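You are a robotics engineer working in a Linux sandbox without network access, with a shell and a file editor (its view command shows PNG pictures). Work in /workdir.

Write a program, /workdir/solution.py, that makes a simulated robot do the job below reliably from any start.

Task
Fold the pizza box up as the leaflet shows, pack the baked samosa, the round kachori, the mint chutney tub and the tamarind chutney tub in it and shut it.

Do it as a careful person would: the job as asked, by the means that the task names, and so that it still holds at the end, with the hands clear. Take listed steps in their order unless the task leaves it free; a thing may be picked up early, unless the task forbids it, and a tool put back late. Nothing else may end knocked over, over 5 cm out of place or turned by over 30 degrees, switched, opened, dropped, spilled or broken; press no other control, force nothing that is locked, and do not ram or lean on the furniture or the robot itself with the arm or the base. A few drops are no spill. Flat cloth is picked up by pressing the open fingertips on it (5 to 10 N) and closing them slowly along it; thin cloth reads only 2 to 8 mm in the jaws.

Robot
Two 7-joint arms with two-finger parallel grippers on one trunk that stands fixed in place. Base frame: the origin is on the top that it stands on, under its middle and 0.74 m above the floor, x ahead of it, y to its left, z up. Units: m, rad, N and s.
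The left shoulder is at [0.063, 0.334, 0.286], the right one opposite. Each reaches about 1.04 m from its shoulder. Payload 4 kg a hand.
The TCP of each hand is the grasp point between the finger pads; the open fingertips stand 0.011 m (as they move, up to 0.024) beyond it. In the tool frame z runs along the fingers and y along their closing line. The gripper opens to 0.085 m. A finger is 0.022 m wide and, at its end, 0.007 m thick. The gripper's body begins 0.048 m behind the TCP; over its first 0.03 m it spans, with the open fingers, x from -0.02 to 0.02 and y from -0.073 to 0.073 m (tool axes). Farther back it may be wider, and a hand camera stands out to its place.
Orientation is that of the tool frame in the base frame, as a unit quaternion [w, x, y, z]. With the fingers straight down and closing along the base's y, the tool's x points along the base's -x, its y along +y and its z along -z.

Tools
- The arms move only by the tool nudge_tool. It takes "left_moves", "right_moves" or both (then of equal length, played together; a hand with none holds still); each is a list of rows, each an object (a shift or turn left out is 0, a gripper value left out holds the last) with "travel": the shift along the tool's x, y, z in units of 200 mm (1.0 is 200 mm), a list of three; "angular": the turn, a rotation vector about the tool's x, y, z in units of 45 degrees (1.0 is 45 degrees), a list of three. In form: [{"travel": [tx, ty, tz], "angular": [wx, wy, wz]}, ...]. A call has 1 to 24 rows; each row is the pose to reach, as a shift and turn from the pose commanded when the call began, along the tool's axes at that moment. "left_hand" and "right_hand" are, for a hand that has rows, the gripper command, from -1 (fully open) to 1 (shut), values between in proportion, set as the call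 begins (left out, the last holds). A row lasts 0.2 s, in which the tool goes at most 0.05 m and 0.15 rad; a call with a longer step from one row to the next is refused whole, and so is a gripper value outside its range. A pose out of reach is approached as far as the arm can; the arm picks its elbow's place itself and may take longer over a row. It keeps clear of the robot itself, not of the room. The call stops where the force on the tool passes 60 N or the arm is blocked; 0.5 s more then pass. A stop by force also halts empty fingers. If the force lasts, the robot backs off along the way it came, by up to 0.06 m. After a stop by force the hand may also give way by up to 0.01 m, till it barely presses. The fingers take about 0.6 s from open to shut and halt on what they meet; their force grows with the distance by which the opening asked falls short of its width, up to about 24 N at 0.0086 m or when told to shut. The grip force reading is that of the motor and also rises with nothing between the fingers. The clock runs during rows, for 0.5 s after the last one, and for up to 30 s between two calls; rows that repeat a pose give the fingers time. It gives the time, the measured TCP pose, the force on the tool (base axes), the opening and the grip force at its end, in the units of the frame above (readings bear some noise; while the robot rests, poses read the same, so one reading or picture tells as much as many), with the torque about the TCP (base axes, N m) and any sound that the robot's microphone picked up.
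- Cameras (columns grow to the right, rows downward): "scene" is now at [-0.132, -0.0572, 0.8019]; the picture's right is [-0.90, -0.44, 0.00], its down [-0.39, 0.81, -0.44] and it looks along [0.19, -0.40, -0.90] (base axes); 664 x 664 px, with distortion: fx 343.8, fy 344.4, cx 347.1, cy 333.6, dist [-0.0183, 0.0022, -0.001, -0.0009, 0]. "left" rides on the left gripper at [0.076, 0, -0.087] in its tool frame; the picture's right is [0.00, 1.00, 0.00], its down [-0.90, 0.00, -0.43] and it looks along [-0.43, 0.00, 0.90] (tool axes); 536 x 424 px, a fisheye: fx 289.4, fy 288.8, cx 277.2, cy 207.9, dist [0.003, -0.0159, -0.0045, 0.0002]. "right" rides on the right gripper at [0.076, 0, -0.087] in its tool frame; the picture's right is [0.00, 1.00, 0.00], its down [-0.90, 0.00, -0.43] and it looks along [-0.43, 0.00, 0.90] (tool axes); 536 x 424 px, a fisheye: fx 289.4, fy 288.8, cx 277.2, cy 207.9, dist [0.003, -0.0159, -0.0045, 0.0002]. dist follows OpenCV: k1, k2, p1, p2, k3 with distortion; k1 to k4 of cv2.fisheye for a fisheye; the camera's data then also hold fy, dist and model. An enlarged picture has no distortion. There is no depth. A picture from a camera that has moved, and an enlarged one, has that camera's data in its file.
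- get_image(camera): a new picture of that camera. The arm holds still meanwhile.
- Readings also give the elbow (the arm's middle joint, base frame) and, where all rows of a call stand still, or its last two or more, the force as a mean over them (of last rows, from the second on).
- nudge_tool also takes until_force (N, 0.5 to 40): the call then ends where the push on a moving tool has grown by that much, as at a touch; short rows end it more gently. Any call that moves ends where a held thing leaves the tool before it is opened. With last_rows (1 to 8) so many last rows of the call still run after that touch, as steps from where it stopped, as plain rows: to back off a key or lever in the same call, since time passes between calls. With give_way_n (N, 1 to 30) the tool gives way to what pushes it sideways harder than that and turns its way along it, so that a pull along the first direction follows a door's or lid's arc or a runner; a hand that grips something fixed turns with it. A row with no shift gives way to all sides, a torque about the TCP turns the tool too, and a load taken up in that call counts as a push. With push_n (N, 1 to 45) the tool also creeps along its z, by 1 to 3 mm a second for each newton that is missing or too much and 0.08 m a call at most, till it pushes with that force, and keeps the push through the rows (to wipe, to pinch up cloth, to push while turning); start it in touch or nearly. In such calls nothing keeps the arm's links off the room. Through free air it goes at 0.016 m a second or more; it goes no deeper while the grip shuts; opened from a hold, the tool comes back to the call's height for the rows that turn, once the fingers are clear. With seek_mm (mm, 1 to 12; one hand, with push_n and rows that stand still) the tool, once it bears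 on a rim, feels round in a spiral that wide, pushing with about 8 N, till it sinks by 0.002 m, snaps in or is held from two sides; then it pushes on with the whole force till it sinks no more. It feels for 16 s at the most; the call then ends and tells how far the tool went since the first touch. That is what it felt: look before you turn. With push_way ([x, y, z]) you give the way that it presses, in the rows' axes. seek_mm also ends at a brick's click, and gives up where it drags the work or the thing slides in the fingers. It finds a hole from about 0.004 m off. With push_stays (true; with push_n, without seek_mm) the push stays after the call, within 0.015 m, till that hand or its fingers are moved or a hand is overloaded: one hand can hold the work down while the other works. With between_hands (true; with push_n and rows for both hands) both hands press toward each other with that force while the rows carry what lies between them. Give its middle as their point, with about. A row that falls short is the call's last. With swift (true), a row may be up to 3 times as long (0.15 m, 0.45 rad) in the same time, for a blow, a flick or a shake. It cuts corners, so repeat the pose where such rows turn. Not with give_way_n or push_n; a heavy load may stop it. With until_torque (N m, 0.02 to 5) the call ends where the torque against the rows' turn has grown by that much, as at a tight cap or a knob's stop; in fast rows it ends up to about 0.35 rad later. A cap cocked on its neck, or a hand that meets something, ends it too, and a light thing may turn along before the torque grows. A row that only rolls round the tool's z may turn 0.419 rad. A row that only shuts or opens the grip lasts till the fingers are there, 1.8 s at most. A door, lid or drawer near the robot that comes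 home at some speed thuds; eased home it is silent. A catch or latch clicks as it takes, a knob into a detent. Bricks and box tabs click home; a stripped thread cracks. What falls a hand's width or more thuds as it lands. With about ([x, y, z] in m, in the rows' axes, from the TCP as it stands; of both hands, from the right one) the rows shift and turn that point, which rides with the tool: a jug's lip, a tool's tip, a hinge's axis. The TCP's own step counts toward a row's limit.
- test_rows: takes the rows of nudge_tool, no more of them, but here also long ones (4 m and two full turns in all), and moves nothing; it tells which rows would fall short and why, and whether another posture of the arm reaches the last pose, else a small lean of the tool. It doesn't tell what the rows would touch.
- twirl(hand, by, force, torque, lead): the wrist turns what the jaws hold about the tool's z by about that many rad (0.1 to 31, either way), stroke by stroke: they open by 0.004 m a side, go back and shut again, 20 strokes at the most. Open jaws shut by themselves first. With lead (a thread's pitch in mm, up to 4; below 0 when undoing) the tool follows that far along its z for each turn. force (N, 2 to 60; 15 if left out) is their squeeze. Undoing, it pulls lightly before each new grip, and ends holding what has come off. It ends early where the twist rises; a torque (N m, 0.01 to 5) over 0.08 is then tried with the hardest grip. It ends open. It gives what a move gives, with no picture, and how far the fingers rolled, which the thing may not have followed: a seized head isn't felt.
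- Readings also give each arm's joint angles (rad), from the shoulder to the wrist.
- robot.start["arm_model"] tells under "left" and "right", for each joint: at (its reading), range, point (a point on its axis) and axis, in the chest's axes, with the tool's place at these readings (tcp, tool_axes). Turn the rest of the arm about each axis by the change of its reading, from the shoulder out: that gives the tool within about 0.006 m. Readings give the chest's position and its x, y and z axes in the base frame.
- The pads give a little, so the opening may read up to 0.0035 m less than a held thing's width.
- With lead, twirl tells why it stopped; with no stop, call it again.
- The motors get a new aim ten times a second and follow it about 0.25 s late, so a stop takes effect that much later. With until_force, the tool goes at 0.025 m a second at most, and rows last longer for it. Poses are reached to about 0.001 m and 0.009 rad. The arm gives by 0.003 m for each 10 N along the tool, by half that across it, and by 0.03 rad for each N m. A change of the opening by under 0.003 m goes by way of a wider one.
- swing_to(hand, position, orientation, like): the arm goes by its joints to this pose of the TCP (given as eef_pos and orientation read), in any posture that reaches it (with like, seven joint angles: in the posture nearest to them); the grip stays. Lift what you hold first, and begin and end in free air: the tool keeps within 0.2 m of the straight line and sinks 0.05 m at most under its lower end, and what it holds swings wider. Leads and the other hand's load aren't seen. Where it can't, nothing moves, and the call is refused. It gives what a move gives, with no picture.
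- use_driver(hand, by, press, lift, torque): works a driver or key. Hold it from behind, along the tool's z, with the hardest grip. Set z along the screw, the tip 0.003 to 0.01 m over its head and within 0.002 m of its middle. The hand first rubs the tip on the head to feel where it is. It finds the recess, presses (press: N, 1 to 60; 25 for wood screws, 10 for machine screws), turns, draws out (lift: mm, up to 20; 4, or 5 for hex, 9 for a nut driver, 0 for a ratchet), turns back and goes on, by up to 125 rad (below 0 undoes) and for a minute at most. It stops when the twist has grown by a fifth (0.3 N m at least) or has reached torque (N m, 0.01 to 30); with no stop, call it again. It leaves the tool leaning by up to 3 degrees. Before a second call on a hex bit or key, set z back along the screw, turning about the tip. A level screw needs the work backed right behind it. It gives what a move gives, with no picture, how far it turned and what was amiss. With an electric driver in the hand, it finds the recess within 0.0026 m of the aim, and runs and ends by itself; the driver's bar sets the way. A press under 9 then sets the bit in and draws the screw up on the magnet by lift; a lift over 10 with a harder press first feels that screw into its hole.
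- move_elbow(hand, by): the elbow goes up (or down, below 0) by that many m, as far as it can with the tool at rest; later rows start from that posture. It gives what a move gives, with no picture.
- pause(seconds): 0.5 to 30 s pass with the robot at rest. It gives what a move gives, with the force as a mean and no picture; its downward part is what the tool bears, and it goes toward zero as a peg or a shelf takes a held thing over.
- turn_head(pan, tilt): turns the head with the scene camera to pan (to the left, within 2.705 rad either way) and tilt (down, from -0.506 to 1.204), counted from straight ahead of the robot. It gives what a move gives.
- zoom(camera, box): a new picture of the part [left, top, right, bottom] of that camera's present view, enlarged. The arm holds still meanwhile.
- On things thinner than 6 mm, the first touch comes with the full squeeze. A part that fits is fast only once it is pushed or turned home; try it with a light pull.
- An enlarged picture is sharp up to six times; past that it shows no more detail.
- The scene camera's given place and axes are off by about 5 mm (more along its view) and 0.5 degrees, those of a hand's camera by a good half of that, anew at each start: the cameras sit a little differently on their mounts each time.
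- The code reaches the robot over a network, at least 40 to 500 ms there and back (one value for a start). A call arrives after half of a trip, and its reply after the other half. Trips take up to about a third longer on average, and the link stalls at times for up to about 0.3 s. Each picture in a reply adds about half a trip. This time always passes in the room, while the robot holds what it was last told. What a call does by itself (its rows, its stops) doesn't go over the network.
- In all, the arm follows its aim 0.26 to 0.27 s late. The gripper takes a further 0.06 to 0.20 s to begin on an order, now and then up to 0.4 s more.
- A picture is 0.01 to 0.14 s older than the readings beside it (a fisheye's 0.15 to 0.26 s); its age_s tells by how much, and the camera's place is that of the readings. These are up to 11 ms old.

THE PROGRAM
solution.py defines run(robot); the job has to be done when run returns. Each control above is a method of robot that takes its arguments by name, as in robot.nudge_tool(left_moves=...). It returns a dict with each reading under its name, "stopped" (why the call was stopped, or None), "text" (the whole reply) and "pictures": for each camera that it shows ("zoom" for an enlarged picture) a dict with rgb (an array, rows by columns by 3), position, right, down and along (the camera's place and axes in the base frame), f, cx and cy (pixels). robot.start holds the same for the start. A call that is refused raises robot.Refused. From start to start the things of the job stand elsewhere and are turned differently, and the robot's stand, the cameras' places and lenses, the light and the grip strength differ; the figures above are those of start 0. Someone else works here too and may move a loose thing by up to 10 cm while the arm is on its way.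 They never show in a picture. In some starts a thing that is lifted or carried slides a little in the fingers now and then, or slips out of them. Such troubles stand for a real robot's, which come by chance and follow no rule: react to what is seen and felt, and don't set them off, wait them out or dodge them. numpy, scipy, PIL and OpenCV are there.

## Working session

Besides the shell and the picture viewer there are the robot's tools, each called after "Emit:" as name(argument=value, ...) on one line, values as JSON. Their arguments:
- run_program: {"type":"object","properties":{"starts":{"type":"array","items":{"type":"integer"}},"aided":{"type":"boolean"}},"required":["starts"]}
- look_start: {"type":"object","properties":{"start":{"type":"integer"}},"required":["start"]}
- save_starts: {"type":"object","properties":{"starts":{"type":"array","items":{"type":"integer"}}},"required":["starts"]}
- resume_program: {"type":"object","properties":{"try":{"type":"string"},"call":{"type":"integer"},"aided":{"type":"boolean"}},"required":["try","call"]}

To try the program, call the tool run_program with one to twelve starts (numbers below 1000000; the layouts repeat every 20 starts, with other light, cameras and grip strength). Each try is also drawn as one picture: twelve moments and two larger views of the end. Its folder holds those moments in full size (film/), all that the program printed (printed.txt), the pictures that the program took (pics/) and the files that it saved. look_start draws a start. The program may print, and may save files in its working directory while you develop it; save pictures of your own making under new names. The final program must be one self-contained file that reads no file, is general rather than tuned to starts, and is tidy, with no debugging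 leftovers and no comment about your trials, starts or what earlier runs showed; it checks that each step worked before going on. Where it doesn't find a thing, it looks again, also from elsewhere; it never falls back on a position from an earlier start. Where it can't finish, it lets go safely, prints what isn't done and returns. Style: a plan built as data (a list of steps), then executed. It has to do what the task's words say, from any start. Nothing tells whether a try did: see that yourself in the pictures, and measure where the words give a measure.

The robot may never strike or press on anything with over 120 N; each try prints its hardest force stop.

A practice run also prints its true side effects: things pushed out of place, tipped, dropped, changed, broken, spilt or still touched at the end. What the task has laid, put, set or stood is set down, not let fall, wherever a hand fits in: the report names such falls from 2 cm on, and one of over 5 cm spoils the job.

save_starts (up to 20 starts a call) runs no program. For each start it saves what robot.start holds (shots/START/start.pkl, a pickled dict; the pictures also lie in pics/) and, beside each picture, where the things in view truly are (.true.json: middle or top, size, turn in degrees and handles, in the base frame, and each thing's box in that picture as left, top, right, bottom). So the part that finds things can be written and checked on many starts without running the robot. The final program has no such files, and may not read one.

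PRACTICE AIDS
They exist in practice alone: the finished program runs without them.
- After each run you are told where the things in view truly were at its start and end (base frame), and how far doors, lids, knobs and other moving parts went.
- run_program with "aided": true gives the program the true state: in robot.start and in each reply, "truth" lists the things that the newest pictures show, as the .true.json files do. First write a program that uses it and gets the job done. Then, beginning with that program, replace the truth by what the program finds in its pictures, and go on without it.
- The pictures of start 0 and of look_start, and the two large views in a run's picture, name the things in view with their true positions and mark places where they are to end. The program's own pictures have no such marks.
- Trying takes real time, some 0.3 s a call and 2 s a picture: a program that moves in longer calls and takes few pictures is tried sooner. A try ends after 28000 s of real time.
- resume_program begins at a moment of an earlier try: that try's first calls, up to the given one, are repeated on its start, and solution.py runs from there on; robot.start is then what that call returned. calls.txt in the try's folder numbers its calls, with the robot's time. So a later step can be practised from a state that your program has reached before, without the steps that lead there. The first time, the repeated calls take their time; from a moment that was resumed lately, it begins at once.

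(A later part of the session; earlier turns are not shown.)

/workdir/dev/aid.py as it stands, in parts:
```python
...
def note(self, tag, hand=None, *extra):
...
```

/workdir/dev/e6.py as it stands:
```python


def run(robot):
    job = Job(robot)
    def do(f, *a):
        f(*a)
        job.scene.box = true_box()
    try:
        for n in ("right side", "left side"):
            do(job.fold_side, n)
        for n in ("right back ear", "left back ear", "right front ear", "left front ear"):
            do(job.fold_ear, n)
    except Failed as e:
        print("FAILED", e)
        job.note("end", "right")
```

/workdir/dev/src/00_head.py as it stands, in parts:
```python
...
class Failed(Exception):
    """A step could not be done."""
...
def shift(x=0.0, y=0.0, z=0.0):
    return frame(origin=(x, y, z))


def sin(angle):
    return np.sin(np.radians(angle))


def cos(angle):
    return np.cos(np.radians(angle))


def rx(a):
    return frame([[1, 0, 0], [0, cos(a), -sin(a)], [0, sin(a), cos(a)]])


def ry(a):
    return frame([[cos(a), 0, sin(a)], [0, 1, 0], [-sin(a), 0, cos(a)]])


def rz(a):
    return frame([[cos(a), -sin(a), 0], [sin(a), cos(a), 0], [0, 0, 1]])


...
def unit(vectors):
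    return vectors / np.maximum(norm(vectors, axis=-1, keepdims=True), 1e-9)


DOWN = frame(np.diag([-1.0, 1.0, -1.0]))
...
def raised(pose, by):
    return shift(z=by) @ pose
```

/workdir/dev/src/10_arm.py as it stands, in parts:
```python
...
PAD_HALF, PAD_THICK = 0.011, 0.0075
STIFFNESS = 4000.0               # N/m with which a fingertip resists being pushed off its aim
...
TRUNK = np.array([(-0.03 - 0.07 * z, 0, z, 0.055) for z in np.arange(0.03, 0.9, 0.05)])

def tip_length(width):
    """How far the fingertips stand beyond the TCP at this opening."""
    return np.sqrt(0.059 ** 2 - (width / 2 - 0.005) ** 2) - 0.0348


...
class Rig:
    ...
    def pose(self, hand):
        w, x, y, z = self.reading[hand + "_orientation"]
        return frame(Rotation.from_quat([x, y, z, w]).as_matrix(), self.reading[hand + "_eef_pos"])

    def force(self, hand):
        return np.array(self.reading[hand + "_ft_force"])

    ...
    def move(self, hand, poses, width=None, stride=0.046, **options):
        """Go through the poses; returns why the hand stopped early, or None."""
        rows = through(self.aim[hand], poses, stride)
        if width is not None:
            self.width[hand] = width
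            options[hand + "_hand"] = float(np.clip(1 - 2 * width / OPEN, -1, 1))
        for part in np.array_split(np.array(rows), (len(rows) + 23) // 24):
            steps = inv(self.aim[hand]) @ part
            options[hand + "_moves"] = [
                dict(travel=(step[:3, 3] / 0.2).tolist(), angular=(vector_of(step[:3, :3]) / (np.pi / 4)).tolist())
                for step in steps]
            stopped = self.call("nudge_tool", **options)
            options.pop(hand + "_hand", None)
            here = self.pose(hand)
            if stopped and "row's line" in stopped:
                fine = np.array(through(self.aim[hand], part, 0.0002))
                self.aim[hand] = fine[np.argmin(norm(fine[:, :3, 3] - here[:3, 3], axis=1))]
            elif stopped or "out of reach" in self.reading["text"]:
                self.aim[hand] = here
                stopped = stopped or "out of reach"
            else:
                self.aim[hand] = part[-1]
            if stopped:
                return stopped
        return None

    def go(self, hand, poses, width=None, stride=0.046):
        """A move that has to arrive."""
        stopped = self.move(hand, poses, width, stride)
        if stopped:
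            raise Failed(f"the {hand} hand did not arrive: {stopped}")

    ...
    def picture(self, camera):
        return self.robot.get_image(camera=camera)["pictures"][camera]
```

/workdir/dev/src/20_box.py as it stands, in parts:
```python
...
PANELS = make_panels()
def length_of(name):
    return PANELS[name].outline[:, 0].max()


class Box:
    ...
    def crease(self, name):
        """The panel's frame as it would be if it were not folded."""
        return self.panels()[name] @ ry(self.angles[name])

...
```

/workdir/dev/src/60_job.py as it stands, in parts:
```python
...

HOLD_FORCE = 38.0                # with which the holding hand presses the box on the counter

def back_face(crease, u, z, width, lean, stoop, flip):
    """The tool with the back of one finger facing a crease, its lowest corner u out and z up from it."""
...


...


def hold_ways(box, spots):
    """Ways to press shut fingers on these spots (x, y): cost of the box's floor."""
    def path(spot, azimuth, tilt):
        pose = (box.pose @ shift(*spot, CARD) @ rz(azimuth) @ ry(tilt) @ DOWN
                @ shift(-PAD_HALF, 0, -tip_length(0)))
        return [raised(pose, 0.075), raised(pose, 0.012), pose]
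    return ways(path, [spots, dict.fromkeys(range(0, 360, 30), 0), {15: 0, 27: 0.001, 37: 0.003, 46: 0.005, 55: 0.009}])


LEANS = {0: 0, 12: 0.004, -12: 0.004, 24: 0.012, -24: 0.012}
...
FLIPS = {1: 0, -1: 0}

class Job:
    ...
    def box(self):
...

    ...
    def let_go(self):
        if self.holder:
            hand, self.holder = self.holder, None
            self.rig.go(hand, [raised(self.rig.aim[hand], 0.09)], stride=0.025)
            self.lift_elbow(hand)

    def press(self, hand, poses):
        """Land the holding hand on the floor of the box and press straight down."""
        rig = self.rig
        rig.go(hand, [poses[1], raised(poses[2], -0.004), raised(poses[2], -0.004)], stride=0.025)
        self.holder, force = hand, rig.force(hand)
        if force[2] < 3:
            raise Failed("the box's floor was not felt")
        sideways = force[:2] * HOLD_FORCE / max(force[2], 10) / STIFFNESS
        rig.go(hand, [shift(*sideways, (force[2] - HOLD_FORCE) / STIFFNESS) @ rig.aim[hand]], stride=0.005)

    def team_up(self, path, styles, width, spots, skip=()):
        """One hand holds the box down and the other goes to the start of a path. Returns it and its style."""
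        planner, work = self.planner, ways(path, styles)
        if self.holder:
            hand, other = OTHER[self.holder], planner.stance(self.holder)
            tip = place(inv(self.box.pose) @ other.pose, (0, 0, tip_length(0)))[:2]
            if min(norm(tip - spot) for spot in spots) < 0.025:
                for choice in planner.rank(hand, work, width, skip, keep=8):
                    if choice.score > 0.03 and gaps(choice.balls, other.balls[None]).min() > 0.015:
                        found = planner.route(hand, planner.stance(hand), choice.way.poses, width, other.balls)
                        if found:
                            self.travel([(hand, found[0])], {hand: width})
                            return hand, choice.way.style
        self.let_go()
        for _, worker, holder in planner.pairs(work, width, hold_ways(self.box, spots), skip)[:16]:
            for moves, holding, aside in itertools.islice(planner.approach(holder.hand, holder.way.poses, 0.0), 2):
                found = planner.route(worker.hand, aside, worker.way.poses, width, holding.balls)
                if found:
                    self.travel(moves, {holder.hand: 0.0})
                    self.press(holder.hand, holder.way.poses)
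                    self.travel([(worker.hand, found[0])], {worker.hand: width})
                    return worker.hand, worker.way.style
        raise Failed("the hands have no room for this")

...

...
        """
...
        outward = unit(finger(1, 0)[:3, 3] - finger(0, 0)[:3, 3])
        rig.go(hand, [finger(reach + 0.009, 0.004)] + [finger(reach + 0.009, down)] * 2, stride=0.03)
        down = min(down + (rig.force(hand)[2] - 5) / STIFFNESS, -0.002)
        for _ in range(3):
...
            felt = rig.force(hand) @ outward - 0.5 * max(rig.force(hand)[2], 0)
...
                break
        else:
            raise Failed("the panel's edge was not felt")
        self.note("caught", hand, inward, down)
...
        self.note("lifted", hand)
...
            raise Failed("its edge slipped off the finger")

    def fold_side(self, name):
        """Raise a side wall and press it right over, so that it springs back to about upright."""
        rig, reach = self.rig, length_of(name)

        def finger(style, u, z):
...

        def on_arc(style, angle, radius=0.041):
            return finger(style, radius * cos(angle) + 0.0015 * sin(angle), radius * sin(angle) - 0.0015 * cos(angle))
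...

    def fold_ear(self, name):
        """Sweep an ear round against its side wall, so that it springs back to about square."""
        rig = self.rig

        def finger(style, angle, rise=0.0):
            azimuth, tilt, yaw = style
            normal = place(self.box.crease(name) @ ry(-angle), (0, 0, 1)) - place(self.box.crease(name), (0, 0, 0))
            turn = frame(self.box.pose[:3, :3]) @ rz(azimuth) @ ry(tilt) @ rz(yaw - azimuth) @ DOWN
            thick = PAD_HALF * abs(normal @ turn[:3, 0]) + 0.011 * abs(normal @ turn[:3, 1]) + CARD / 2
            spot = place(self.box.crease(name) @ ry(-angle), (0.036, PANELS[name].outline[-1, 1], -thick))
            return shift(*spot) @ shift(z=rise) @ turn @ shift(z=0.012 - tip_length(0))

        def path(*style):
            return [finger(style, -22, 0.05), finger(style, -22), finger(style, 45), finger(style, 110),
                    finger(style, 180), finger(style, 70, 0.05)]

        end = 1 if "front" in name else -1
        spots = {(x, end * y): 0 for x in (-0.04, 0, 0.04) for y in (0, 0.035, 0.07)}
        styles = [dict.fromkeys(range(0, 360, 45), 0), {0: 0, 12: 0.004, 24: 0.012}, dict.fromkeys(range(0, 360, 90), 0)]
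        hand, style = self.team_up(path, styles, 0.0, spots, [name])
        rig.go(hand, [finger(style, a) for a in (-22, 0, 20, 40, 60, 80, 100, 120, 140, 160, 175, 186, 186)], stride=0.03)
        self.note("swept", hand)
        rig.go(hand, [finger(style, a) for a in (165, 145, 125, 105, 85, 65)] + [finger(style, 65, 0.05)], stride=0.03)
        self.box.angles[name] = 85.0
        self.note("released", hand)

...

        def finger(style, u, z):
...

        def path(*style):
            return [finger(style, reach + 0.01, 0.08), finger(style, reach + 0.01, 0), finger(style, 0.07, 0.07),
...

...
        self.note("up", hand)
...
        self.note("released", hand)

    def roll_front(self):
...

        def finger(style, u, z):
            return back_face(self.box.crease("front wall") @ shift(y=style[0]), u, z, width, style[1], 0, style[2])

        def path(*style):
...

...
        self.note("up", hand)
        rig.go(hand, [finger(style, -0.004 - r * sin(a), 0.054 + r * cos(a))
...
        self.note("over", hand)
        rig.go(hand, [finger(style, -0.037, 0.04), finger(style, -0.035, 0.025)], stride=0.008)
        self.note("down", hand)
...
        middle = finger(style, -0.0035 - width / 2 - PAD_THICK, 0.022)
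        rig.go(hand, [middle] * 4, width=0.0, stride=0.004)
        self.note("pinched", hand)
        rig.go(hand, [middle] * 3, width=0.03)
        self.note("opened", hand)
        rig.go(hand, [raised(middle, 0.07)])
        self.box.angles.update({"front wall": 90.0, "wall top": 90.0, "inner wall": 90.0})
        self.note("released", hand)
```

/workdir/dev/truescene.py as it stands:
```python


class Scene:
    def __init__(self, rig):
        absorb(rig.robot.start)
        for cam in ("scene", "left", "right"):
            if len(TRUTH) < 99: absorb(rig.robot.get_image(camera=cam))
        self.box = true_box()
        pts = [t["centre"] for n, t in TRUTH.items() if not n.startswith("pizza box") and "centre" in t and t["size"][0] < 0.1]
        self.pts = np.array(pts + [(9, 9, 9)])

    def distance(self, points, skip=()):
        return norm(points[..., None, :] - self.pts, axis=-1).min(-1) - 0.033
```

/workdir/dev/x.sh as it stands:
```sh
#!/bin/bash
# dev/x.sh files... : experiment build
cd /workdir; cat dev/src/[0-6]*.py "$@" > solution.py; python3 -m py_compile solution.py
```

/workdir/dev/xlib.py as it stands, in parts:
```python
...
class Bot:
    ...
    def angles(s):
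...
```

Emit:
run_program(starts=[3], aided=true)

```text
start 3: the program ran to its end; ended at 61 s after 65 calls; force stops 0; side effects: home box is still touched; picture: runs/021_start3/film.png
truly, at the start (base frame, m): pizza box middle [0.246, -0.214, 0.002], turned -4.0 degrees; baked samosa middle [0.037, 0.167, 0.013], turned -169.0 degrees; pizza box inside top [0.246, -0.212, 0.003], turned -4.0 degrees; round kachori middle [0.287, 0.276, 0.014], turned 102.0 degrees; mint chutney tub middle [0.167, 0.204, 0.016], turned -11.0 degrees; tamarind chutney tub middle [0.356, 0.193, 0.016], turned -114.0 degrees; pizza box right lid wing middle [0.369, 0.021, 0.002], turned to 0.0 degrees (shut 90.0, open 0.0); pizza box right back ear middle [0.371, -0.1, 0.002], turned to 0.0 degrees (shut 90.0, open 0.0); pizza box lid middle [0.262, 0.025, 0.002], turned to 0.0 degrees (shut 90.0, open 0.0); pizza box back wall middle [0.254, -0.092, 0.002], turned to -0.0 degrees (shut 90.0, open 0.0); pizza box lid flap middle [0.27, 0.137, 0.002], turned to 0.0 degrees (shut 90.0, open 0.0); pizza box right side middle [0.363, -0.222, 0.002], turned to 0.0 degrees (shut 90.0, open 0.0); pizza box left lid wing middle [0.156, 0.036, 0.002], turned to 0.0 degrees (shut 90.0, open 0.0); pizza box left back ear middle [0.137, -0.084, 0.002], turned to 0.0 degrees (shut 90.0, open 0.0); pink cone lid middle [0.295, 0.425, 0.01], turned 90.0 degrees; brown cone lid middle [0.295, 0.515, 0.01], turned 90.0 degrees
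truly, at the end (base frame, m): pizza box middle [0.24, -0.216, 0.002], turned -6.0 degrees; baked samosa middle [0.037, 0.167, 0.013], turned -169.0 degrees; pizza box inside top [0.24, -0.214, 0.003], turned -6.0 degrees; round kachori middle [0.287, 0.276, 0.014], turned 102.0 degrees; mint chutney tub middle [0.167, 0.204, 0.016], turned -11.0 degrees; tamarind chutney tub middle [0.356, 0.193, 0.016], turned -114.0 degrees; pizza box back wall middle [0.253, -0.094, 0.002], turned to 0.2 degrees (shut 90.0, open 0.0); pizza box right side middle [0.356, -0.229, 0.002], turned to 0.4 degrees (shut 90.0, open 0.0); pizza box right back ear middle [0.37, -0.108, 0.002], turned to 0.1 degrees (shut 90.0, open 0.0); pizza box left back ear middle [0.137, -0.082, 0.002], turned to 0.1 degrees (shut 90.0, open 0.0); pizza box right front ear middle [0.343, -0.351, 0.002], turned to -0.0 degrees (shut 90.0, open 0.0); pizza box left side middle [0.123, -0.203, 0.002], turned to 0.1 degrees (shut 90.0, open 0.0); pizza box lid middle [0.266, 0.022, 0.002], turned to -0.2 degrees (shut 90.0, open 0.0); pizza box right lid wing middle [0.373, 0.014, 0.002], turned to -0.0 degrees (shut 90.0, open 0.0); pizza box front wall middle [0.227, -0.338, 0.002], turned to 0.0 degrees (shut 90.0, open 0.0); pizza box left lid wing middle [0.16, 0.037, 0.002], turned to -0.0 degrees (shut 90.0, open 0.0)
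truly, parts that move: pizza box right lid wing turns from 90 (shut) to 0 (open) degrees: 0 at the start, 0 to 0 on the way, -0 at the end; pizza box right back ear turns from 90 (shut) to 0 (open) degrees: 0 at the start, 0 to 0.1 on the way, 0.1 at the end; pizza box lid turns from 90 (shut) to 0 (open) degrees: 0 at the start, -0.3 to 0 on the way, -0.2 at the end; pizza box back wall turns from 90 (shut) to 0 (open) degrees: -0 at the start, -0 to 0.2 on the way, 0.2 at the end; pizza box lid flap turns from 90 (shut) to 0 (open) degrees: 0 at the start, 0 to 0 on the way, 0 at the end; pizza box right side turns from 90 (shut) to 0 (open) degrees: 0 at the start, 0 to 9.7 on the way, 0.4 at the end; pizza box left lid wing turns from 90 (shut) to 0 (open) degrees: 0 at the start, 0 to 0 on the way, -0 at the end; pizza box left back ear turns from 90 (shut) to 0 (open) degrees: 0 at the start, 0 to 0.1 on the way, 0.1 at the end
  team ('right', (0,)) holder [0.002 0.07  0.005] [-0.01  0.26  0.97] cpu 0.5
closed8
  caught ang 0.2 edge z 0.2 tip [56.1 -0.3  0. ] F [ 8.7 -1.8 -0.6] w 0.0
  0.002 ang 3.3 edge z 2.9 tip [56.2  0.2  2.8] F [11.  -2.4 -0.7] w 0.0
  0.005 ang 6.4 edge z 5.6 tip [55.1  1.5  5.8] F [ 8.7 -0.9 -1.5] w 0.0
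  0.008 ang 9.3 edge z 8.1 tip [55.   0.1  8.6] F [ 6.7  0.2 -1.7] w 0.0
  0.008 ang 9.3 edge z 8.1 tip [55.7 -0.3  8.7] F [ 7.8  0.3 -1.2] w 0.0
closed4
  caught ang 0.1 edge z 0.1 tip [56.8  0.8 -0.1] F [4.2 1.3 4.5] w 0.0
  0.002 ang 1.5 edge z 1.3 tip [56.4  0.1  1.2] F [ 4.1  1.7 -0.7] w 0.0
  0.005 ang 4.8 edge z 4.2 tip [55.9  2.   4.2] F [ 4.2  0.9 -0.6] w 0.0
  0.008 ang 0.9 edge z 0.8 tip [53.4 -0.8  7.4] F [0.6 0.4 0.1] w 0.0
  0.008 ang 0.9 edge z 0.8 tip [53.7 -0.9  7.5] F [-0.1 -0.6 -0.5] w 0.0
out5
  caught ang 0.8 edge z 0.7 tip [56.1  0.2  0.2] F [ 6.2 -0.9  3.4] w 0.0
  0.002 ang 3.4 edge z 3.0 tip [55.6  0.2  2.4] F [ 6.8 -1.5 -0.6] w 0.0
  0.005 ang 6.8 edge z 5.9 tip [55.2  0.   5.4] F [ 6.2  1.4 -1.6] w 0.0
  0.008 ang 9.7 edge z 8.4 tip [55.8 -0.3  8.4] F [ 6.1  0.3 -1.9] w 0.0
  0.008 ang 9.6 edge z 8.3 tip [55.6 -0.4  8.3] F [ 7.  -0.8 -2.2] w 0.0
open
  caught ang 0.2 edge z 0.2 tip [65.6 -1.2 -1.8] F [ 4.7  1.6 -0.1] w 0.0309
  0.002 ang 2.3 edge z 2.0 tip [65.5 -1.2  0.3] F [ 3.   0.7 -1. ] w 0.0305
  0.005 ang 0.9 edge z 0.8 tip [63.2 -0.7  3.3] F [-0.9  0.5  0.3] w 0.0305
  0.008 ang 0.7 edge z 0.6 tip [63.3 -0.5  6.8] F [ 0.4  0.1 -0.2] w 0.0304
  0.008 ang 0.7 edge z 0.6 tip [63.4 -0.5  6.8] F [0.2 0.1 0. ] w 0.0304
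narrow
  caught ang 0.6 edge z 0.5 tip [62.3 -1.1  0. ] F [9.  0.8 4.6] w 0.0002
  0.002 ang 2.5 edge z 2.2 tip [61.5 -1.7  1.7] F [ 9.8 -2.  -1. ] w 0.0002
  0.005 ang 6.6 edge z 5.7 tip [61.9 -1.8  5.4] F [ 7.9 -1.1 -1.4] w 0.0002
  0.008 ang 9.4 edge z 8.2 tip [61.4 -2.1  7.8] F [10.3 -2.9 -0.9] w 0.0002
  0.008 ang 9.4 edge z 8.2 tip [61.3 -2.2  7.8] F [ 9.2 -2.8 -1.8] w 0.0002
```

```bash
cd /workdir; cat $(ls -d runs/* | tail -1)/printed.txt | cut -c1-130 | head -12
```

```text
  team ('right', (0,)) holder [0.002 0.07  0.005] [-0.01  0.26  0.97] cpu 0.5
closed8
  caught ang 0.2 edge z 0.2 tip [56.1 -0.3  0. ] F [ 8.7 -1.8 -0.6] w 0.0
  0.002 ang 3.3 edge z 2.9 tip [56.2  0.2  2.8] F [11.  -2.4 -0.7] w 0.0
  0.005 ang 6.4 edge z 5.6 tip [55.1  1.5  5.8] F [ 8.7 -0.9 -1.5] w 0.0
  0.008 ang 9.3 edge z 8.1 tip [55.   0.1  8.6] F [ 6.7  0.2 -1.7] w 0.0
  0.008 ang 9.3 edge z 8.1 tip [55.7 -0.3  8.7] F [ 7.8  0.3 -1.2] w 0.0
closed4
  caught ang 0.1 edge z 0.1 tip [56.8  0.8 -0.1] F [4.2 1.3 4.5] w 0.0
  0.002 ang 1.5 edge z 1.3 tip [56.4  0.1  1.2] F [ 4.1  1.7 -0.7] w 0.0
  0.005 ang 4.8 edge z 4.2 tip [55.9  2.   4.2] F [ 4.2  0.9 -0.6] w 0.0
  0.008 ang 0.9 edge z 0.8 tip [53.4 -0.8  7.4] F [0.6 0.4 0.1] w 0.0
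```

```bash
cd /workdir
python3 - <<'EOF'
p='/workdir/dev/src/60_job.py';s=open(p).read()
a=s.index('    def catch_edge');b=s.index('    def fold_ear')
s=s[:a]+'''    def lift_edge(self, hand, finger, reach, force, scrub):
        """Lift a panel that lies flat to 65 degrees. finger(u, z) is the tool u out and z up from its crease.

        Friction on the edge lifts it at first, by the angle scrub. The panel then springs back to a
        little above the counter, and the fingertip takes it again, now from below its edge.
        """
        rig, inward, down = self.rig, -force / SIDE_STIFFNESS, -0.0035
        outward = unit(finger(1, 0)[:3, 3] - finger(0, 0)[:3, 3])
        rig.go(hand, [finger(reach + 0.009, 0.004)] + [finger(reach + 0.009, down)] * 2, stride=0.03)
        down = min(down + (rig.force(hand)[2] - 5) / STIFFNESS, -0.002)
        for _ in range(3):
            rig.go(hand, [finger(reach + inward, down)], stride=0.005)
            felt = rig.force(hand) @ outward - 0.5 * max(rig.force(hand)[2], 0)
            inward += (felt - force) / SIDE_STIFFNESS
            if felt > 0.3 * force:
                break
        else:
            raise Failed("the panel's edge was not felt")
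        self.note("caught", hand, inward, down)
        edge, pressed = reach + inward + force / SIDE_STIFFNESS, reach + inward
        rig.go(hand, [finger(pressed * cos(a), pressed * sin(a) + down) for a in np.linspace(0, scrub, 5)]
               + [finger(pressed * cos(a), pressed * sin(a) + down) for a in (scrub, 0.6 * scrub)]
               + [finger(edge + 0.005, 0.3 * reach * sin(scrub)), finger(edge + 0.005, -0.001)])
        self.note("scrubbed", hand)
        rig.go(hand, [finger(edge + 0.001, -0.001), finger(edge - 0.003, -0.001)]
               + [finger(edge * cos(a) - 0.003, edge * sin(a) - 0.0015 - 0.006 * min(a / 8, 1))
                  for a in (8, 13, 19, 26, 35, 45, 55, 65)])
        self.note("lifted", hand)
        if rig.force(hand) @ outward < 0.08 / reach:
            rig.go(hand, [raised(rig.aim[hand], 0.05)])
            raise Failed("its edge slipped off the finger")

    def fold_side(self, name):
        """Raise a side wall and press it right over, so that it springs back to about upright."""
        rig, reach = self.rig, length_of(name)

        def finger(style, u, z):
            return poker(self.box.crease(name) @ shift(u, style[0], z), *style[1:])

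        def on_arc(style, angle, radius=0.041):
            return finger(style, radius * cos(angle) + 0.0015 * sin(angle), radius * sin(angle) - 0.0015 * cos(angle))

        def path(*style):
            return [finger(style, reach + 0.01, 0.08), finger(style, reach + 0.01, 0), on_arc(style, 90),
                    on_arc(style, 175), raised(on_arc(style, 90), 0.05)]

        along = {0: 0, 0.03: 0.002, -0.03: 0.002, 0.06: 0.006, -0.06: 0.006}
        spots = {(x, y): 0.04 * abs(y) for x in (-0.02, 0.02) for y in (-0.07, -0.04, 0, 0.04, 0.07)}
        ears = [name.replace("side", end + " ear") for end in ("front", "back")]
        hand, style = self.team_up(path, [along, LEANS, STOOPS, FLIPS], 0.0, spots, [name] + ears)
        self.lift_edge(hand, lambda u, z: finger(style, u, z), reach, 13, 24)
        rig.go(hand, [on_arc(style, a) for a in (78, 92, 106, 120, 134, 148, 160, 170, 180, 180)])
        self.note("crushed", hand)
        rig.go(hand, [on_arc(style, a) for a in range(168, 55, -12)] + [finger(style, 0.03, 0.1)])
        self.box.angles[name] = 85.0
        self.note("released", hand)

'''+s[b:]
a=s.index('    def roll_front')
s=s[:a]+'''    def raise_front(self):
        """Stand the front wall up, with the inner wall straight on top of it."""
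        reach = 0.1037

        def finger(style, u, z):
            return poker(self.box.crease("front wall") @ shift(u, style[0], z), *style[1:])

        def path(*style):
            return [finger(style, reach + 0.01, 0.08), finger(style, reach + 0.01, 0), finger(style, 0.07, 0.07),
                    finger(style, 0, 0.09), finger(style, 0.08, 0.11)]

        hand, style = self.team_up(path, [{0: 0}, LEANS, STOOPS, FLIPS], 0.0, BEHIND_FRONT, FRONT_STRIP)
        self.lift_edge(hand, lambda u, z: finger(style, u, z), reach, 8, 16)
        self.rig.go(hand, [finger(style, 0.092 * cos(a), 0.092 * sin(a)) for a in (75, 85, 92, 98)])
        self.note("up", hand)
        self.rig.go(hand, [finger(style, 0.094 * cos(a), 0.094 * sin(a)) for a in (85, 70, 55, 42)]
                    + [finger(style, 0.1, 0.065), finger(style, 0.1, 0.11)])
        self.box.angles["front wall"] = 45.0
        self.note("released", hand)

    def roll_front(self):
        """Roll the inner wall over the front wall and pinch both till the tabs click into the floor."""
        rig, width = self.rig, 0.036

        def finger(style, u, z):
            return back_face(self.box.crease("front wall") @ shift(y=style[0]), u, z, width, style[1], 0, style[2])

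        def path(*style):
            return [finger(style, 0.105, 0.11), finger(style, 0.105, 0.045), finger(style, 0, 0.09),
                    finger(style, -0.038, 0.05), finger(style, -0.03, 0.02), finger(style, -0.03, 0.09)]

        hand, style = self.team_up(path, [{0: 0}, LEANS, FLIPS], width, BEHIND_FRONT, FRONT_STRIP)
        rig.go(hand, [finger(style, 0.105, 0.045)] + [finger(style, 0.104 * cos(a) + 0.008, 0.104 * sin(a) - 0.016)
                                                      for a in (40, 50, 60, 70, 80, 90)], stride=0.025)
        self.note("up", hand)
        rig.go(hand, [finger(style, -0.004 - r * sin(a), 0.054 + r * cos(a))
                      for a, r in ((5, 0.035), (25, 0.035), (45, 0.035), (65, 0.034), (90, 0.033))])
        self.note("over", hand)
        rig.go(hand, [finger(style, -0.037, 0.04), finger(style, -0.035, 0.025)], stride=0.008)
        self.note("down", hand)
        middle = finger(style, -0.0035 - width / 2 - PAD_THICK + 0.007, 0.022)
        middle = finger(style, -0.0035 - width / 2 - PAD_THICK, 0.022)
        rig.go(hand, [middle] * 4, width=0.0, stride=0.004)
        self.note("pinched", hand)
        rig.go(hand, [middle] * 3, width=0.03)
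        self.note("opened", hand)
        rig.go(hand, [raised(middle, 0.07)])
        self.box.angles.update({"front wall": 90.0, "wall top": 90.0, "inner wall": 90.0})
        self.note("released", hand)
'''
s=s.replace('''def hold_ways(''','''def poker(spot, lean, stoop, flip):
    """The shut tool with its narrow side facing along -x of the spot and its lowest corner on the spot."""
    return (spot @ rx(lean) @ ry(-stoop) @ shift(PAD_HALF, PAD_THICK * np.sign(lean), tip_length(0))
            @ rz(90 + 90 * flip) @ DOWN)


def hold_ways(''')
s=s.replace('''FLIPS = {''','''STOOPS = {0: 0, 9: 0.007, 18: 0.022}
FRONT_STRIP = ("front wall", "wall top", "inner wall")
BEHIND_FRONT = {(x, y): 0.04 * abs(x) for x in (-0.04, 0, 0.04) for y in (0, 0.025, 0.05)}
FLIPS = {''')
s=s.replace("HOLD_FORCE = 32.0 ","HOLD_FORCE = 38.0 ")
open(p,'w').write(s)
p='/workdir/dev/src/10_arm.py';s=open(p).read()
s=s.replace("TRUNK =","SIDE_STIFFNESS = 3000.0          # the same across the fingers\nTRUNK =",1)
open(p,'w').write(s)
EOF
dev/x.sh dev/aid.py dev/truescene.py dev/e6.py
```

```text
(no output)
```

Emit:
run_program(starts=[3], aided=true)

```text
start 3: the program ran to its end; ended at 28 s after 18 calls; force stops 0; side effects: home box is still touched; picture: runs/022_start3/film.png
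truly, at the start (base frame, m): pizza box middle [0.246, -0.214, 0.002], turned -4.0 degrees; baked samosa middle [0.037, 0.167, 0.013], turned -169.0 degrees; pizza box inside top [0.246, -0.212, 0.003], turned -4.0 degrees; round kachori middle [0.287, 0.276, 0.014], turned 102.0 degrees; mint chutney tub middle [0.167, 0.204, 0.016], turned -11.0 degrees; tamarind chutney tub middle [0.356, 0.193, 0.016], turned -114.0 degrees; pizza box right lid wing middle [0.369, 0.021, 0.002], turned to 0.0 degrees (shut 90.0, open 0.0); pizza box right back ear middle [0.371, -0.1, 0.002], turned to 0.0 degrees (shut 90.0, open 0.0); pizza box lid middle [0.262, 0.025, 0.002], turned to 0.0 degrees (shut 90.0, open 0.0); pizza box back wall middle [0.254, -0.092, 0.002], turned to -0.0 degrees (shut 90.0, open 0.0); pizza box lid flap middle [0.27, 0.137, 0.002], turned to 0.0 degrees (shut 90.0, open 0.0); pizza box right side middle [0.363, -0.222, 0.002], turned to 0.0 degrees (shut 90.0, open 0.0); pizza box left lid wing middle [0.156, 0.036, 0.002], turned to 0.0 degrees (shut 90.0, open 0.0); pizza box left back ear middle [0.137, -0.084, 0.002], turned to 0.0 degrees (shut 90.0, open 0.0); pink cone lid middle [0.295, 0.425, 0.01], turned 90.0 degrees; brown cone lid middle [0.295, 0.515, 0.01], turned 90.0 degrees
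truly, at the end (base frame, m): pizza box middle [0.242, -0.215, 0.002], turned -5.0 degrees; baked samosa middle [0.037, 0.167, 0.013], turned -169.0 degrees; pizza box inside top [0.243, -0.213, 0.003], turned -5.0 degrees; round kachori middle [0.287, 0.276, 0.014], turned 102.0 degrees; mint chutney tub middle [0.167, 0.204, 0.016], turned -11.0 degrees; tamarind chutney tub middle [0.356, 0.193, 0.016], turned -114.0 degrees; pizza box back wall middle [0.253, -0.093, 0.002], turned to 0.3 degrees (shut 90.0, open 0.0); pizza box left back ear middle [0.137, -0.083, 0.002], turned to 1.7 degrees (shut 90.0, open 0.0); pizza box right side middle [0.359, -0.225, 0.002], turned to 0.1 degrees (shut 90.0, open 0.0); pizza box left side middle [0.126, -0.205, 0.002], turned to 0.1 degrees (shut 90.0, open 0.0); pizza box right back ear middle [0.37, -0.104, 0.002], turned to 1.0 degrees (shut 90.0, open 0.0); pizza box lid middle [0.264, 0.023, 0.002], turned to -0.3 degrees (shut 90.0, open 0.0); pizza box right front ear middle [0.348, -0.347, 0.002], turned to -0.0 degrees (shut 90.0, open 0.0); pizza box left lid wing middle [0.157, 0.036, 0.002], turned to 0.0 degrees (shut 90.0, open 0.0); pizza box right lid wing middle [0.371, 0.017, 0.002], turned to -0.0 degrees (shut 90.0, open 0.0); pizza box front wall middle [0.231, -0.337, 0.002], turned to -0.0 degrees (shut 90.0, open 0.0)
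truly, parts that move: pizza box right lid wing turns from 90 (shut) to 0 (open) degrees: 0 at the start, 0 to 0 on the way, -0 at the end; pizza box right back ear turns from 90 (shut) to 0 (open) degrees: 0 at the start, 0 to 1 on the way, 1 at the end; pizza box lid turns from 90 (shut) to 0 (open) degrees: 0 at the start, -0.3 to 0 on the way, -0.3 at the end; pizza box back wall turns from 90 (shut) to 0 (open) degrees: -0 at the start, -0 to 0.3 on the way, 0.3 at the end; pizza box lid flap turns from 90 (shut) to 0 (open) degrees: 0 at the start, 0 to 0 on the way, 0 at the end; pizza box right side turns from 90 (shut) to 0 (open) degrees: 0 at the start, 0 to 0.1 on the way, 0.1 at the end; pizza box left lid wing turns from 90 (shut) to 0 (open) degrees: 0 at the start, 0 to 0 on the way, 0 at the end; pizza box left back ear turns from 90 (shut) to 0 (open) degrees: 0 at the start, 0 to 1.7 on the way, 1.7 at the end
  team ('right', (0, 0, 0, 1)) holder [-0.018  0.081  0.005] [-0.01  0.27  0.96] cpu 1.1
21s caught:  | off [ 0. -0.] 0.0 tilt 0 F [ 5.9 -0.8  1.5] H 27.3 w 0.0 -0.007 -0.0023 
24s scrubbed: lbe=2 | off [-2.9927 -0.2093] -1.0 tilt 0 F [ 0.1 -0.1  0. ] H 28.7 w 0.0 
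27s lifted: lbe=2 | off [-3.9205 -1.2766] -1.0 tilt 0 F [-1.3  0.6 -0.3] H 27.6 w 0.0 
FAILED its edge slipped off the finger
28s end: lbe=2 | off [-3.9205 -1.2766] -1.0 tilt 0 F [0.6 0.1 0.3] H 27.0 w 0.0
```

```bash
cd /workdir; cat $(ls -d runs/* | tail -1)/printed.txt | cut -c1-170 | head -20
```

```text
  team ('right', (0, 0, 0, 1)) holder [-0.018  0.081  0.005] [-0.01  0.27  0.96] cpu 1.1
21s caught:  | off [ 0. -0.] 0.0 tilt 0 F [ 5.9 -0.8  1.5] H 27.3 w 0.0 -0.007 -0.0023 
24s scrubbed: lbe=2 | off [-2.9927 -0.2093] -1.0 tilt 0 F [ 0.1 -0.1  0. ] H 28.7 w 0.0 
27s lifted: lbe=2 | off [-3.9205 -1.2766] -1.0 tilt 0 F [-1.3  0.6 -0.3] H 27.6 w 0.0 
FAILED its edge slipped off the finger
28s end: lbe=2 | off [-3.9205 -1.2766] -1.0 tilt 0 F [0.6 0.1 0.3] H 27.0 w 0.0 
```

```bash
cd /workdir && cat runs/022_start3/log.txt | cut -c1-130; grep -n "F " runs/010_start7/printed.txt | head -8 | cut -c1-200
```

```text
4.3 rt2.8 nudge r n12  tip [180.6 -73.6 308.6] F [ 0.3  0.3 -0.7] O [ 0.  -0.2 -0.2] w 0.0853 
8.9 rt4.4 nudge l n19  tip [108.2 347.4 173.2] F [0.4 0.9 0.1] O [ 1.  -0.3  1. ] w 0.0 
13.3 rt5.9 nudge l n18  tip [-19.9  78.4  76. ] F [ 0.   0.  -0.7] O [ 0.6 -0.1  0.5] w 0.0 
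14.9 rt2.1 nudge l n5  tip [-17.6  80.7   5. ] F [-1.   5.8 21.7] O [ 0.3 -0.2  0.2] w 0.0 
15.7 rt2.5 nudge l n1  tip [-17.6  80.8   5.1] F [-1.7  3.8 26.7] O [ 0.7 -0.2 -0.8] w 0.0 
18.6 rt5.3 nudge r n12  tip [162.7  -0.7  79.5] F [-0.7 -0.  -0.5] O [-1.3  3.9 27.4] w 0.0 
20.2 rt2.9 nudge r n5  tip [161.9  -2.1   0. ] F [-0.5 -3.6 10. ] O [-0.8  3.9 27.6] w 0.0 
21.4 rt3.2 nudge r n3  tip [153.    0.1  -0.1] F [ 5.9 -0.8  1.5] O [-1.2  4.9 27.3] w 0.0 
23.9 rt4.7 nudge r n9  tip [154.6  -0.2   0.4] F [ 0.1 -0.1  0. ] O [-2.4  2.5 28.7] w 0.0 
26.6 rt4.2 nudge r n10  tip [121.4   1.1  36.6] F [-1.4  0.6 -0.3] O [-3.5  2.1 27.6] w 0.0 
27.7 rt2.0 nudge r n2  tip [124.3   2.6  86.2] F [0.6 0.2 0.3] O [-2.8  1.6 27. ] w 0.0 
1:hold t 8.0 p [ 0.0197 -0.0545  0.0268] err [-0.3  1.6 14.2] [ 0.001 -0.023  0.004] F [ 3.8 -7.6 30.6] w 0.0 g 14.4 
2:down t 12.9 p [0.0658 0.0004 0.024 ] err [-0.7  0.4  0.8] [-0.    -0.003  0.002] F [-0.1 -0.   0.4] w 0.0 g 17.5 
3:push t 14.5 p [0.0561 0.0008 0.0238] err [2.6 0.8 0.1] [ 0.008 -0.004  0.005] F [ 7.2 -0.9  0.8] w 0.0 g 17.3 
4:12 t 15.6 p [ 0.055  -0.0003  0.0319] err [ 2.2 -0.3 -1.4] [ 0.007 -0.002  0.005] F [ 5.8 -0.6 -1.7] w 0.0 g 17.7 
6:30 t 16.9 p [0.0474 0.0013 0.0468] err [-0.7  1.3  0.1] [ 0.001 -0.002  0.003] F [ 0.7  0.  -0.1] w 0.0 g 17.4 
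8:down t 18.8 p [ 0.0667 -0.0001  0.0238] err [ 0.2 -0.1  0.6] [-0.    -0.003 -0.004] F [-0.4 -1.7  6.6] w 0.0 g 17.4 
9:push t 20.6 p [ 0.0559 -0.0005  0.0241] err [ 6.4 -0.5  0.4] [ 0.016 -0.     0.002] F [12.  -2.2  2.1] w 0.0 g 17.1 
10:12 t 21.7 p [ 0.0542 -0.0014  0.0307] err [ 5.3 -1.4 -1.7] [0.014 0.001 0.   ] F [11.7 -2.2 -1.6] w 0.0 g 17.7 
```

```bash
cd /workdir
python3 - <<'EOF'
p='/workdir/dev/src/10_arm.py';s=open(p).read()
s=s.replace("STIFFNESS = 4000.0 ","STIFFNESS = 1900.0 ").replace("SIDE_STIFFNESS = 3000.0          # the same across the fingers\n","")
open(p,'w').write(s)
p='/workdir/dev/src/60_job.py';s=open(p).read()
s=s.replace("SIDE_STIFFNESS","STIFFNESS").replace("@ shift(-PAD_HALF, 0, -tip_length(0)))","@ shift(PAD_HALF, 0, -tip_length(0)))")
s=s.replace("HOLD_FORCE = 38.0 ","HOLD_FORCE = 44.0 ").replace("raised(poses[2], -0.004), raised(poses[2], -0.004)","raised(poses[2], 0), raised(poses[2], -0.012)")
s=s.replace("inward, down = self.rig, -force / STIFFNESS, -0.0035","inward, down = self.rig, -force / STIFFNESS, -0.003")
s=s.replace("down = min(down + (rig.force(hand)[2] - 5) / STIFFNESS, -0.002)","down = min(down + (rig.force(hand)[2] - 9) / STIFFNESS, -0.0025)")
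s=s.replace("edge, pressed = reach + inward + force / STIFFNESS, reach + inward","edge, pressed = reach + (rig.pose(hand) - finger(reach, 0))[:3, 3] @ outward, reach + inward")
s=s.replace("reach, 13, 24)","reach, 14, 22)")
s=s.replace("along = {0: 0, 0.03: 0.002, -0.03: 0.002, 0.06: 0.006, -0.06: 0.006}\n        spots = {(x, y): 0.04 * abs(y) for x in (-0.02, 0.02) for y in (-0.07, -0.04, 0, 0.04, 0.07)}",
"along = {0: 0, 0.03: 0.006, -0.03: 0.006, 0.06: 0.015, -0.06: 0.015}\n        away = -np.sign(PANELS[name].crease[0, 3])\n        spots = {(away * x, y): 0.3 * abs(y) for x in (0.01, 0.04) for y in (-0.06, -0.03, 0, 0.03, 0.06)}")
s=s.replace("raised(self.rig.aim[hand], 0.09)","raised(self.rig.aim[hand], 0.1)")
s=s.replace("norm(tip - spot) for spot in spots) < 0.025","norm(tip - spot) + 5 * cost for spot, cost in spots.items()) < 0.03")
open(p,'w').write(s)
EOF
dev/x.sh dev/aid.py dev/truescene.py dev/e6.py
```

```text
(no output)
```

Emit:
run_program(starts=[3], aided=true)

```text
start 3: the program ran to its end; ended at 62 s after 35 calls; force stops 0; side effects: home box is still touched; picture: runs/023_start3/film.png
truly, at the start (base frame, m): pizza box middle [0.246, -0.214, 0.002], turned -4.0 degrees; baked samosa middle [0.037, 0.167, 0.013], turned -169.0 degrees; pizza box inside top [0.246, -0.212, 0.003], turned -4.0 degrees; round kachori middle [0.287, 0.276, 0.014], turned 102.0 degrees; mint chutney tub middle [0.167, 0.204, 0.016], turned -11.0 degrees; tamarind chutney tub middle [0.356, 0.193, 0.016], turned -114.0 degrees; pizza box right lid wing middle [0.369, 0.021, 0.002], turned to 0.0 degrees (shut 90.0, open 0.0); pizza box right back ear middle [0.371, -0.1, 0.002], turned to 0.0 degrees (shut 90.0, open 0.0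); pizza box lid middle [0.262, 0.025, 0.002], turned to 0.0 degrees (shut 90.0, open 0.0); pizza box back wall middle [0.254, -0.092, 0.002], turned to -0.0 degrees (shut 90.0, open 0.0); pizza box lid flap middle [0.27, 0.137, 0.002], turned to 0.0 degrees (shut 90.0, open 0.0); pizza box right side middle [0.363, -0.222, 0.002], turned to 0.0 degrees (shut 90.0, open 0.0); pizza box left lid wing middle [0.156, 0.036, 0.002], turned to 0.0 degrees (shut 90.0, open 0.0); pizza box left back ear middle [0.137, -0.084, 0.002], turned to 0.0 degrees (shut 90.0, open 0.0); pink cone lid middle [0.295, 0.425, 0.01], turned 90.0 degrees; brown cone lid middle [0.295, 0.515, 0.01], turned 90.0 degrees
truly, at the end (base frame, m): pizza box middle [0.245, -0.211, 0.001], turned -4.0 degrees; baked samosa middle [0.037, 0.167, 0.013], turned -169.0 degrees; pizza box inside top [0.245, -0.209, 0.003], turned -4.0 degrees; round kachori middle [0.287, 0.276, 0.014], turned 102.0 degrees; mint chutney tub middle [0.167, 0.204, 0.016], turned -11.0 degrees; tamarind chutney tub middle [0.356, 0.193, 0.016], turned -114.0 degrees; pizza box right side middle [0.339, -0.218, 0.027], turned to 82.7 degrees (shut 90.0, open 0.0); pizza box left side middle [0.128, -0.203, 0.002], turned to 0.5 degrees (shut 90.0, open 0.0); pizza box front wall middle [0.236, -0.333, 0.002], turned to 0.0 degrees (shut 90.0, open 0.0); pizza box back wall middle [0.254, -0.089, 0.002], turned to 0.2 degrees (shut 90.0, open 0.0); pizza box right front ear middle [0.348, -0.335, 0.025], turned to -37.1 degrees (shut 90.0, open 0.0); pizza box wall top middle [0.234, -0.362, 0.002], turned to -0.0 degrees (shut 90.0, open 0.0); pizza box left back ear middle [0.137, -0.081, 0.002], turned to 0.1 degrees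 (shut 90.0, open 0.0); pizza box right back ear middle [0.365, -0.103, 0.025], turned to -37.1 degrees (shut 90.0, open 0.0); pizza box inner wall middle [0.232, -0.39, 0.002], turned to -0.0 degrees (shut 90.0, open 0.0); pizza box left front ear middle [0.119, -0.325, 0.002], turned to 0.0 degrees (shut 90.0, open 0.0)
truly, parts that move: pizza box right lid wing turns from 90 (shut) to 0 (open) degrees: 0 at the start, 0 to 0 on the way, -0 at the end; pizza box right back ear turns from 90 (shut) to 0 (open) degrees: 0 at the start, -77.8 to 0 on the way, -37.1 at the end; pizza box lid turns from 90 (shut) to 0 (open) degrees: 0 at the start, 0 to 0 on the way, -0 at the end; pizza box back wall turns from 90 (shut) to 0 (open) degrees: -0 at the start, -0 to 0.2 on the way, 0.2 at the end; pizza box lid flap turns from 90 (shut) to 0 (open) degrees: 0 at the start, 0 to 0 on the way, 0 at the end; pizza box right side turns from 90 (shut) to 0 (open) degrees: 0 at the start, 0 to 161.5 on the way, 82.7 at the end; pizza box left lid wing turns from 90 (shut) to 0 (open) degrees: 0 at the start, 0 to 0 on the way, 0 at the end; pizza box left back ear turns from 90 (shut) to 0 (open) degrees: 0 at the start, 0 to 0.1 on the way, 0.1 at the end
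  team ('right', (0, 0, 0, 1)) holder [-0.032 -0.009  0.008] [-0.24  0.42  0.87] cpu 1.1
21s caught:  | off [ 0.0698 -0.9976] 0.0 tilt 0 F [12.2 -1.9 -0.6] H 36.4 w 0.0 -0.0083 -0.0026 
24s scrubbed: rs=4 | off [-0.9278 -1.0673] 0.0 tilt 0 F [-0.5  0.3  0. ] H 37.8 w 0.0 
26s lifted: rs=61 | off [-0.9278 -1.0673] 0.0 tilt 0 F [8.9 1.3 7.2] H 38.1 w 0.0 
29s crushed: rs=162 rfe=-78 rbe=-78 | off [-0.9278 -1.0673] 0.0 tilt 0 F [ 4.1 -4.9 32.7] H 36.6 w 0.0 
32s released: rs=83 rfe=-37 rbe=-37 | off [-0.9278 -1.0673] 0.0 tilt 0 F [0.3 0.  0.5] H 36.6 w 0.0 
  team ('left', (-0.03, 12, 0, 1)) holder [0.002 0.005 0.009] [ 0.53 -0.3   0.79] cpu 2.8
55s caught: rs=83 rfe=-37 rbe=-37 | off [-1.2766  3.9205] 0.0 tilt 0 F [-12.2   3.1   9.4] H 44.1 w 0.0 -0.0108 -0.0064 
58s scrubbed: rs=83 rfe=-37 rbe=-37 | off [-0.279   3.9903] 0.0 tilt 0 F [0.6 0.2 0.3] H 44.8 w 0.0 
60s lifted: rs=83 rfe=-37 rbe=-37 | off [-0.279   3.9903] 0.0 tilt 0 F [-0.7  0.1  0. ] H 44.3 w 0.0 
FAILED its edge slipped off the finger
62s end: rs=83 rfe=-37 rbe=-37 | off [-0.279   3.9903] 0.0 tilt 0 F [ 1.4 -2.5 44.7] H 0.6 w 0.0
```

```bash
cd /workdir; cat $(ls -d runs/* | tail -1)/printed.txt | cut -c1-170 | head -20
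```

```text
  team ('right', (0, 0, 0, 1)) holder [-0.032 -0.009  0.008] [-0.24  0.42  0.87] cpu 1.1
21s caught:  | off [ 0.0698 -0.9976] 0.0 tilt 0 F [12.2 -1.9 -0.6] H 36.4 w 0.0 -0.0083 -0.0026 
24s scrubbed: rs=4 | off [-0.9278 -1.0673] 0.0 tilt 0 F [-0.5  0.3  0. ] H 37.8 w 0.0 
26s lifted: rs=61 | off [-0.9278 -1.0673] 0.0 tilt 0 F [8.9 1.3 7.2] H 38.1 w 0.0 
29s crushed: rs=162 rfe=-78 rbe=-78 | off [-0.9278 -1.0673] 0.0 tilt 0 F [ 4.1 -4.9 32.7] H 36.6 w 0.0 
32s released: rs=83 rfe=-37 rbe=-37 | off [-0.9278 -1.0673] 0.0 tilt 0 F [0.3 0.  0.5] H 36.6 w 0.0 
  team ('left', (-0.03, 12, 0, 1)) holder [0.002 0.005 0.009] [ 0.53 -0.3   0.79] cpu 2.8
55s caught: rs=83 rfe=-37 rbe=-37 | off [-1.2766  3.9205] 0.0 tilt 0 F [-12.2   3.1   9.4] H 44.1 w 0.0 -0.0108 -0.0064 
58s scrubbed: rs=83 rfe=-37 rbe=-37 | off [-0.279   3.9903] 0.0 tilt 0 F [0.6 0.2 0.3] H 44.8 w 0.0 
60s lifted: rs=83 rfe=-37 rbe=-37 | off [-0.279   3.9903] 0.0 tilt 0 F [-0.7  0.1  0. ] H 44.3 w 0.0 
FAILED its edge slipped off the finger
62s end: rs=83 rfe=-37 rbe=-37 | off [-0.279   3.9903] 0.0 tilt 0 F [ 1.4 -2.5 44.7] H 0.6 w 0.0 
```

```bash
cd /workdir && cat runs/023_start3/log.txt | cut -c1-130 | tail -n +4; cat runs/023_start3/calls.txt | tr '\n' ';' | sed 's/nudge_tool/n/g; s/get_image/i/g'
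```

```text
13.9 rt2.5 nudge l n5  tip [-32.6  -9.2   7.3] F [-1.9  6.4 21.6] O [ 0.3  0.4 -0.6] w 0.0 
15.1 rt3.2 nudge l n3  tip [-32.4  -9.1   7.6] F [ 1.   5.3 37.1] O [ 0.2 -1.2  0.1] w 0.0 
18.1 rt4.7 nudge r n12  tip [162.8  -0.2  79.8] F [-1.1  0.3  1.2] O [ 1.1  4.  37.7] w 0.0 
19.7 rt2.7 nudge r n5  tip [161.1  -2.1  -0.3] F [-2.4 -1.4  9.8] O [ 1.5  4.4 37.4] w 0.0 
21.1 rt3.3 nudge r n4  tip [153.1   0.4   0.1] F [12.2 -1.9 -0.6] O [ 2.   4.2 36.4] w 0.0 
23.6 rt4.0 nudge r n9  tip [156.5  -0.1   0.8] F [-0.5  0.3  0. ] O [ 0.6  4.3 37.8] w 0.0 
26.3 rt4.0 nudge r n10  tip [128.3   1.4  43.1] F [8.9 1.3 7.2] O [ 0.6  5.3 38.1] w 0.0 
29.0 rt6.0 nudge r n10  tip [67.3  2.4 14.3] F [ 4.1 -4.9 32.7] O [ 0.1  4.6 36.6] w 0.0 
32.0 rt6.9 nudge r n12  tip [132.8   1.6 101.1] F [0.3 0.  0.5] O [ 0.5  5.3 36.6] w 0.0 
33.7 rt2.9 nudge l n4  tip [-35.3  -0.1  86.2] F [-0.2 -0.4 -0.1] O [-1.4 -0.9  0.3] w 0.0 
39.5 rt6.3 nudge l n13  tip [140.3 528.3 293.6] F [-0.1  0.2 -1.4] O [ 0.2 -0.6 -0.1] w 0.0 
45.0 rt6.9 nudge r n24  tip [ 2.5  4.8 83.5] F [ 0.8 -0.2  0.1] O [ 0.1 -0.4 -0.2] w 0.0 
46.5 rt2.9 nudge r n5  tip [2.5 4.9 9. ] F [ 4.3  1.7 40.7] O [0.1 0.4 0.1] w 0.0 
47.3 rt1.4 nudge r n1  tip [2.5 4.9 9. ] F [-0.2 -4.2 43.8] O [ 0.9  1.1 -0.4] w 0.0 
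51.5 rt7.8 nudge l n14  tip [-159.7   21.5   83.9] F [ 0.  -0.2  0.3] O [-0.  -3.7 44.4] w 0.0 
53.8 rt5.0 nudge l n5  tip [-160.5   21.9    0.9] F [2.  0.  2.6] O [-0.2 -3.3 44.7] w 0.0 
55.2 rt2.9 nudge l n4  tip [-154.4   22.6    0.7] F [-12.2   3.1   9.4] O [-0.2 -3.1 44.1] w 0.0 
57.7 rt5.2 nudge l n9  tip [-158.1   19.8    1.8] F [0.6 0.2 0.3] O [ 1.5 -2.7 44.8] w 0.0 
60.4 rt3.7 nudge l n10  tip [-120.4   20.3   42.3] F [-0.7  0.1  0. ] O [ 0.3 -2.8 44.3] w 0.0 
61.5 rt1.9 nudge l n2  tip [-121.6   19.2   92.4] F [0.5 0.1 0.6] O [ 1.4 -2.5 44.7] w 0.0 
1 0.1 s i;2 0.2 s i;3 0.3 s i;4 4.3 s n;5 8.3 s n;6 12.3 s n;7 13.9 s n;8 15.1 s n;9 18.1 s n;10 19.7 s n;11 21.1 s n;12 21.1 s i;13 23.6 s n;14 23.6 s i;15 26.3 s n;16 26.3 s i;17 29.0 s n;18 29.0 s i;19 32.0 s n;20 32.1 s i;21 33.7 s n;22 39.5 s n;23 45.0 s n;24 46.5 s n;25 47.3 s n;26 51.5 s n;27 53.8 s n;28 55.2 s n;29 55.3 s i;30 57.7 s n;31 57.8 s i;32 60.4 s n;33 60.5 s i;34 61.5 s n;35 61.6 s i;
```

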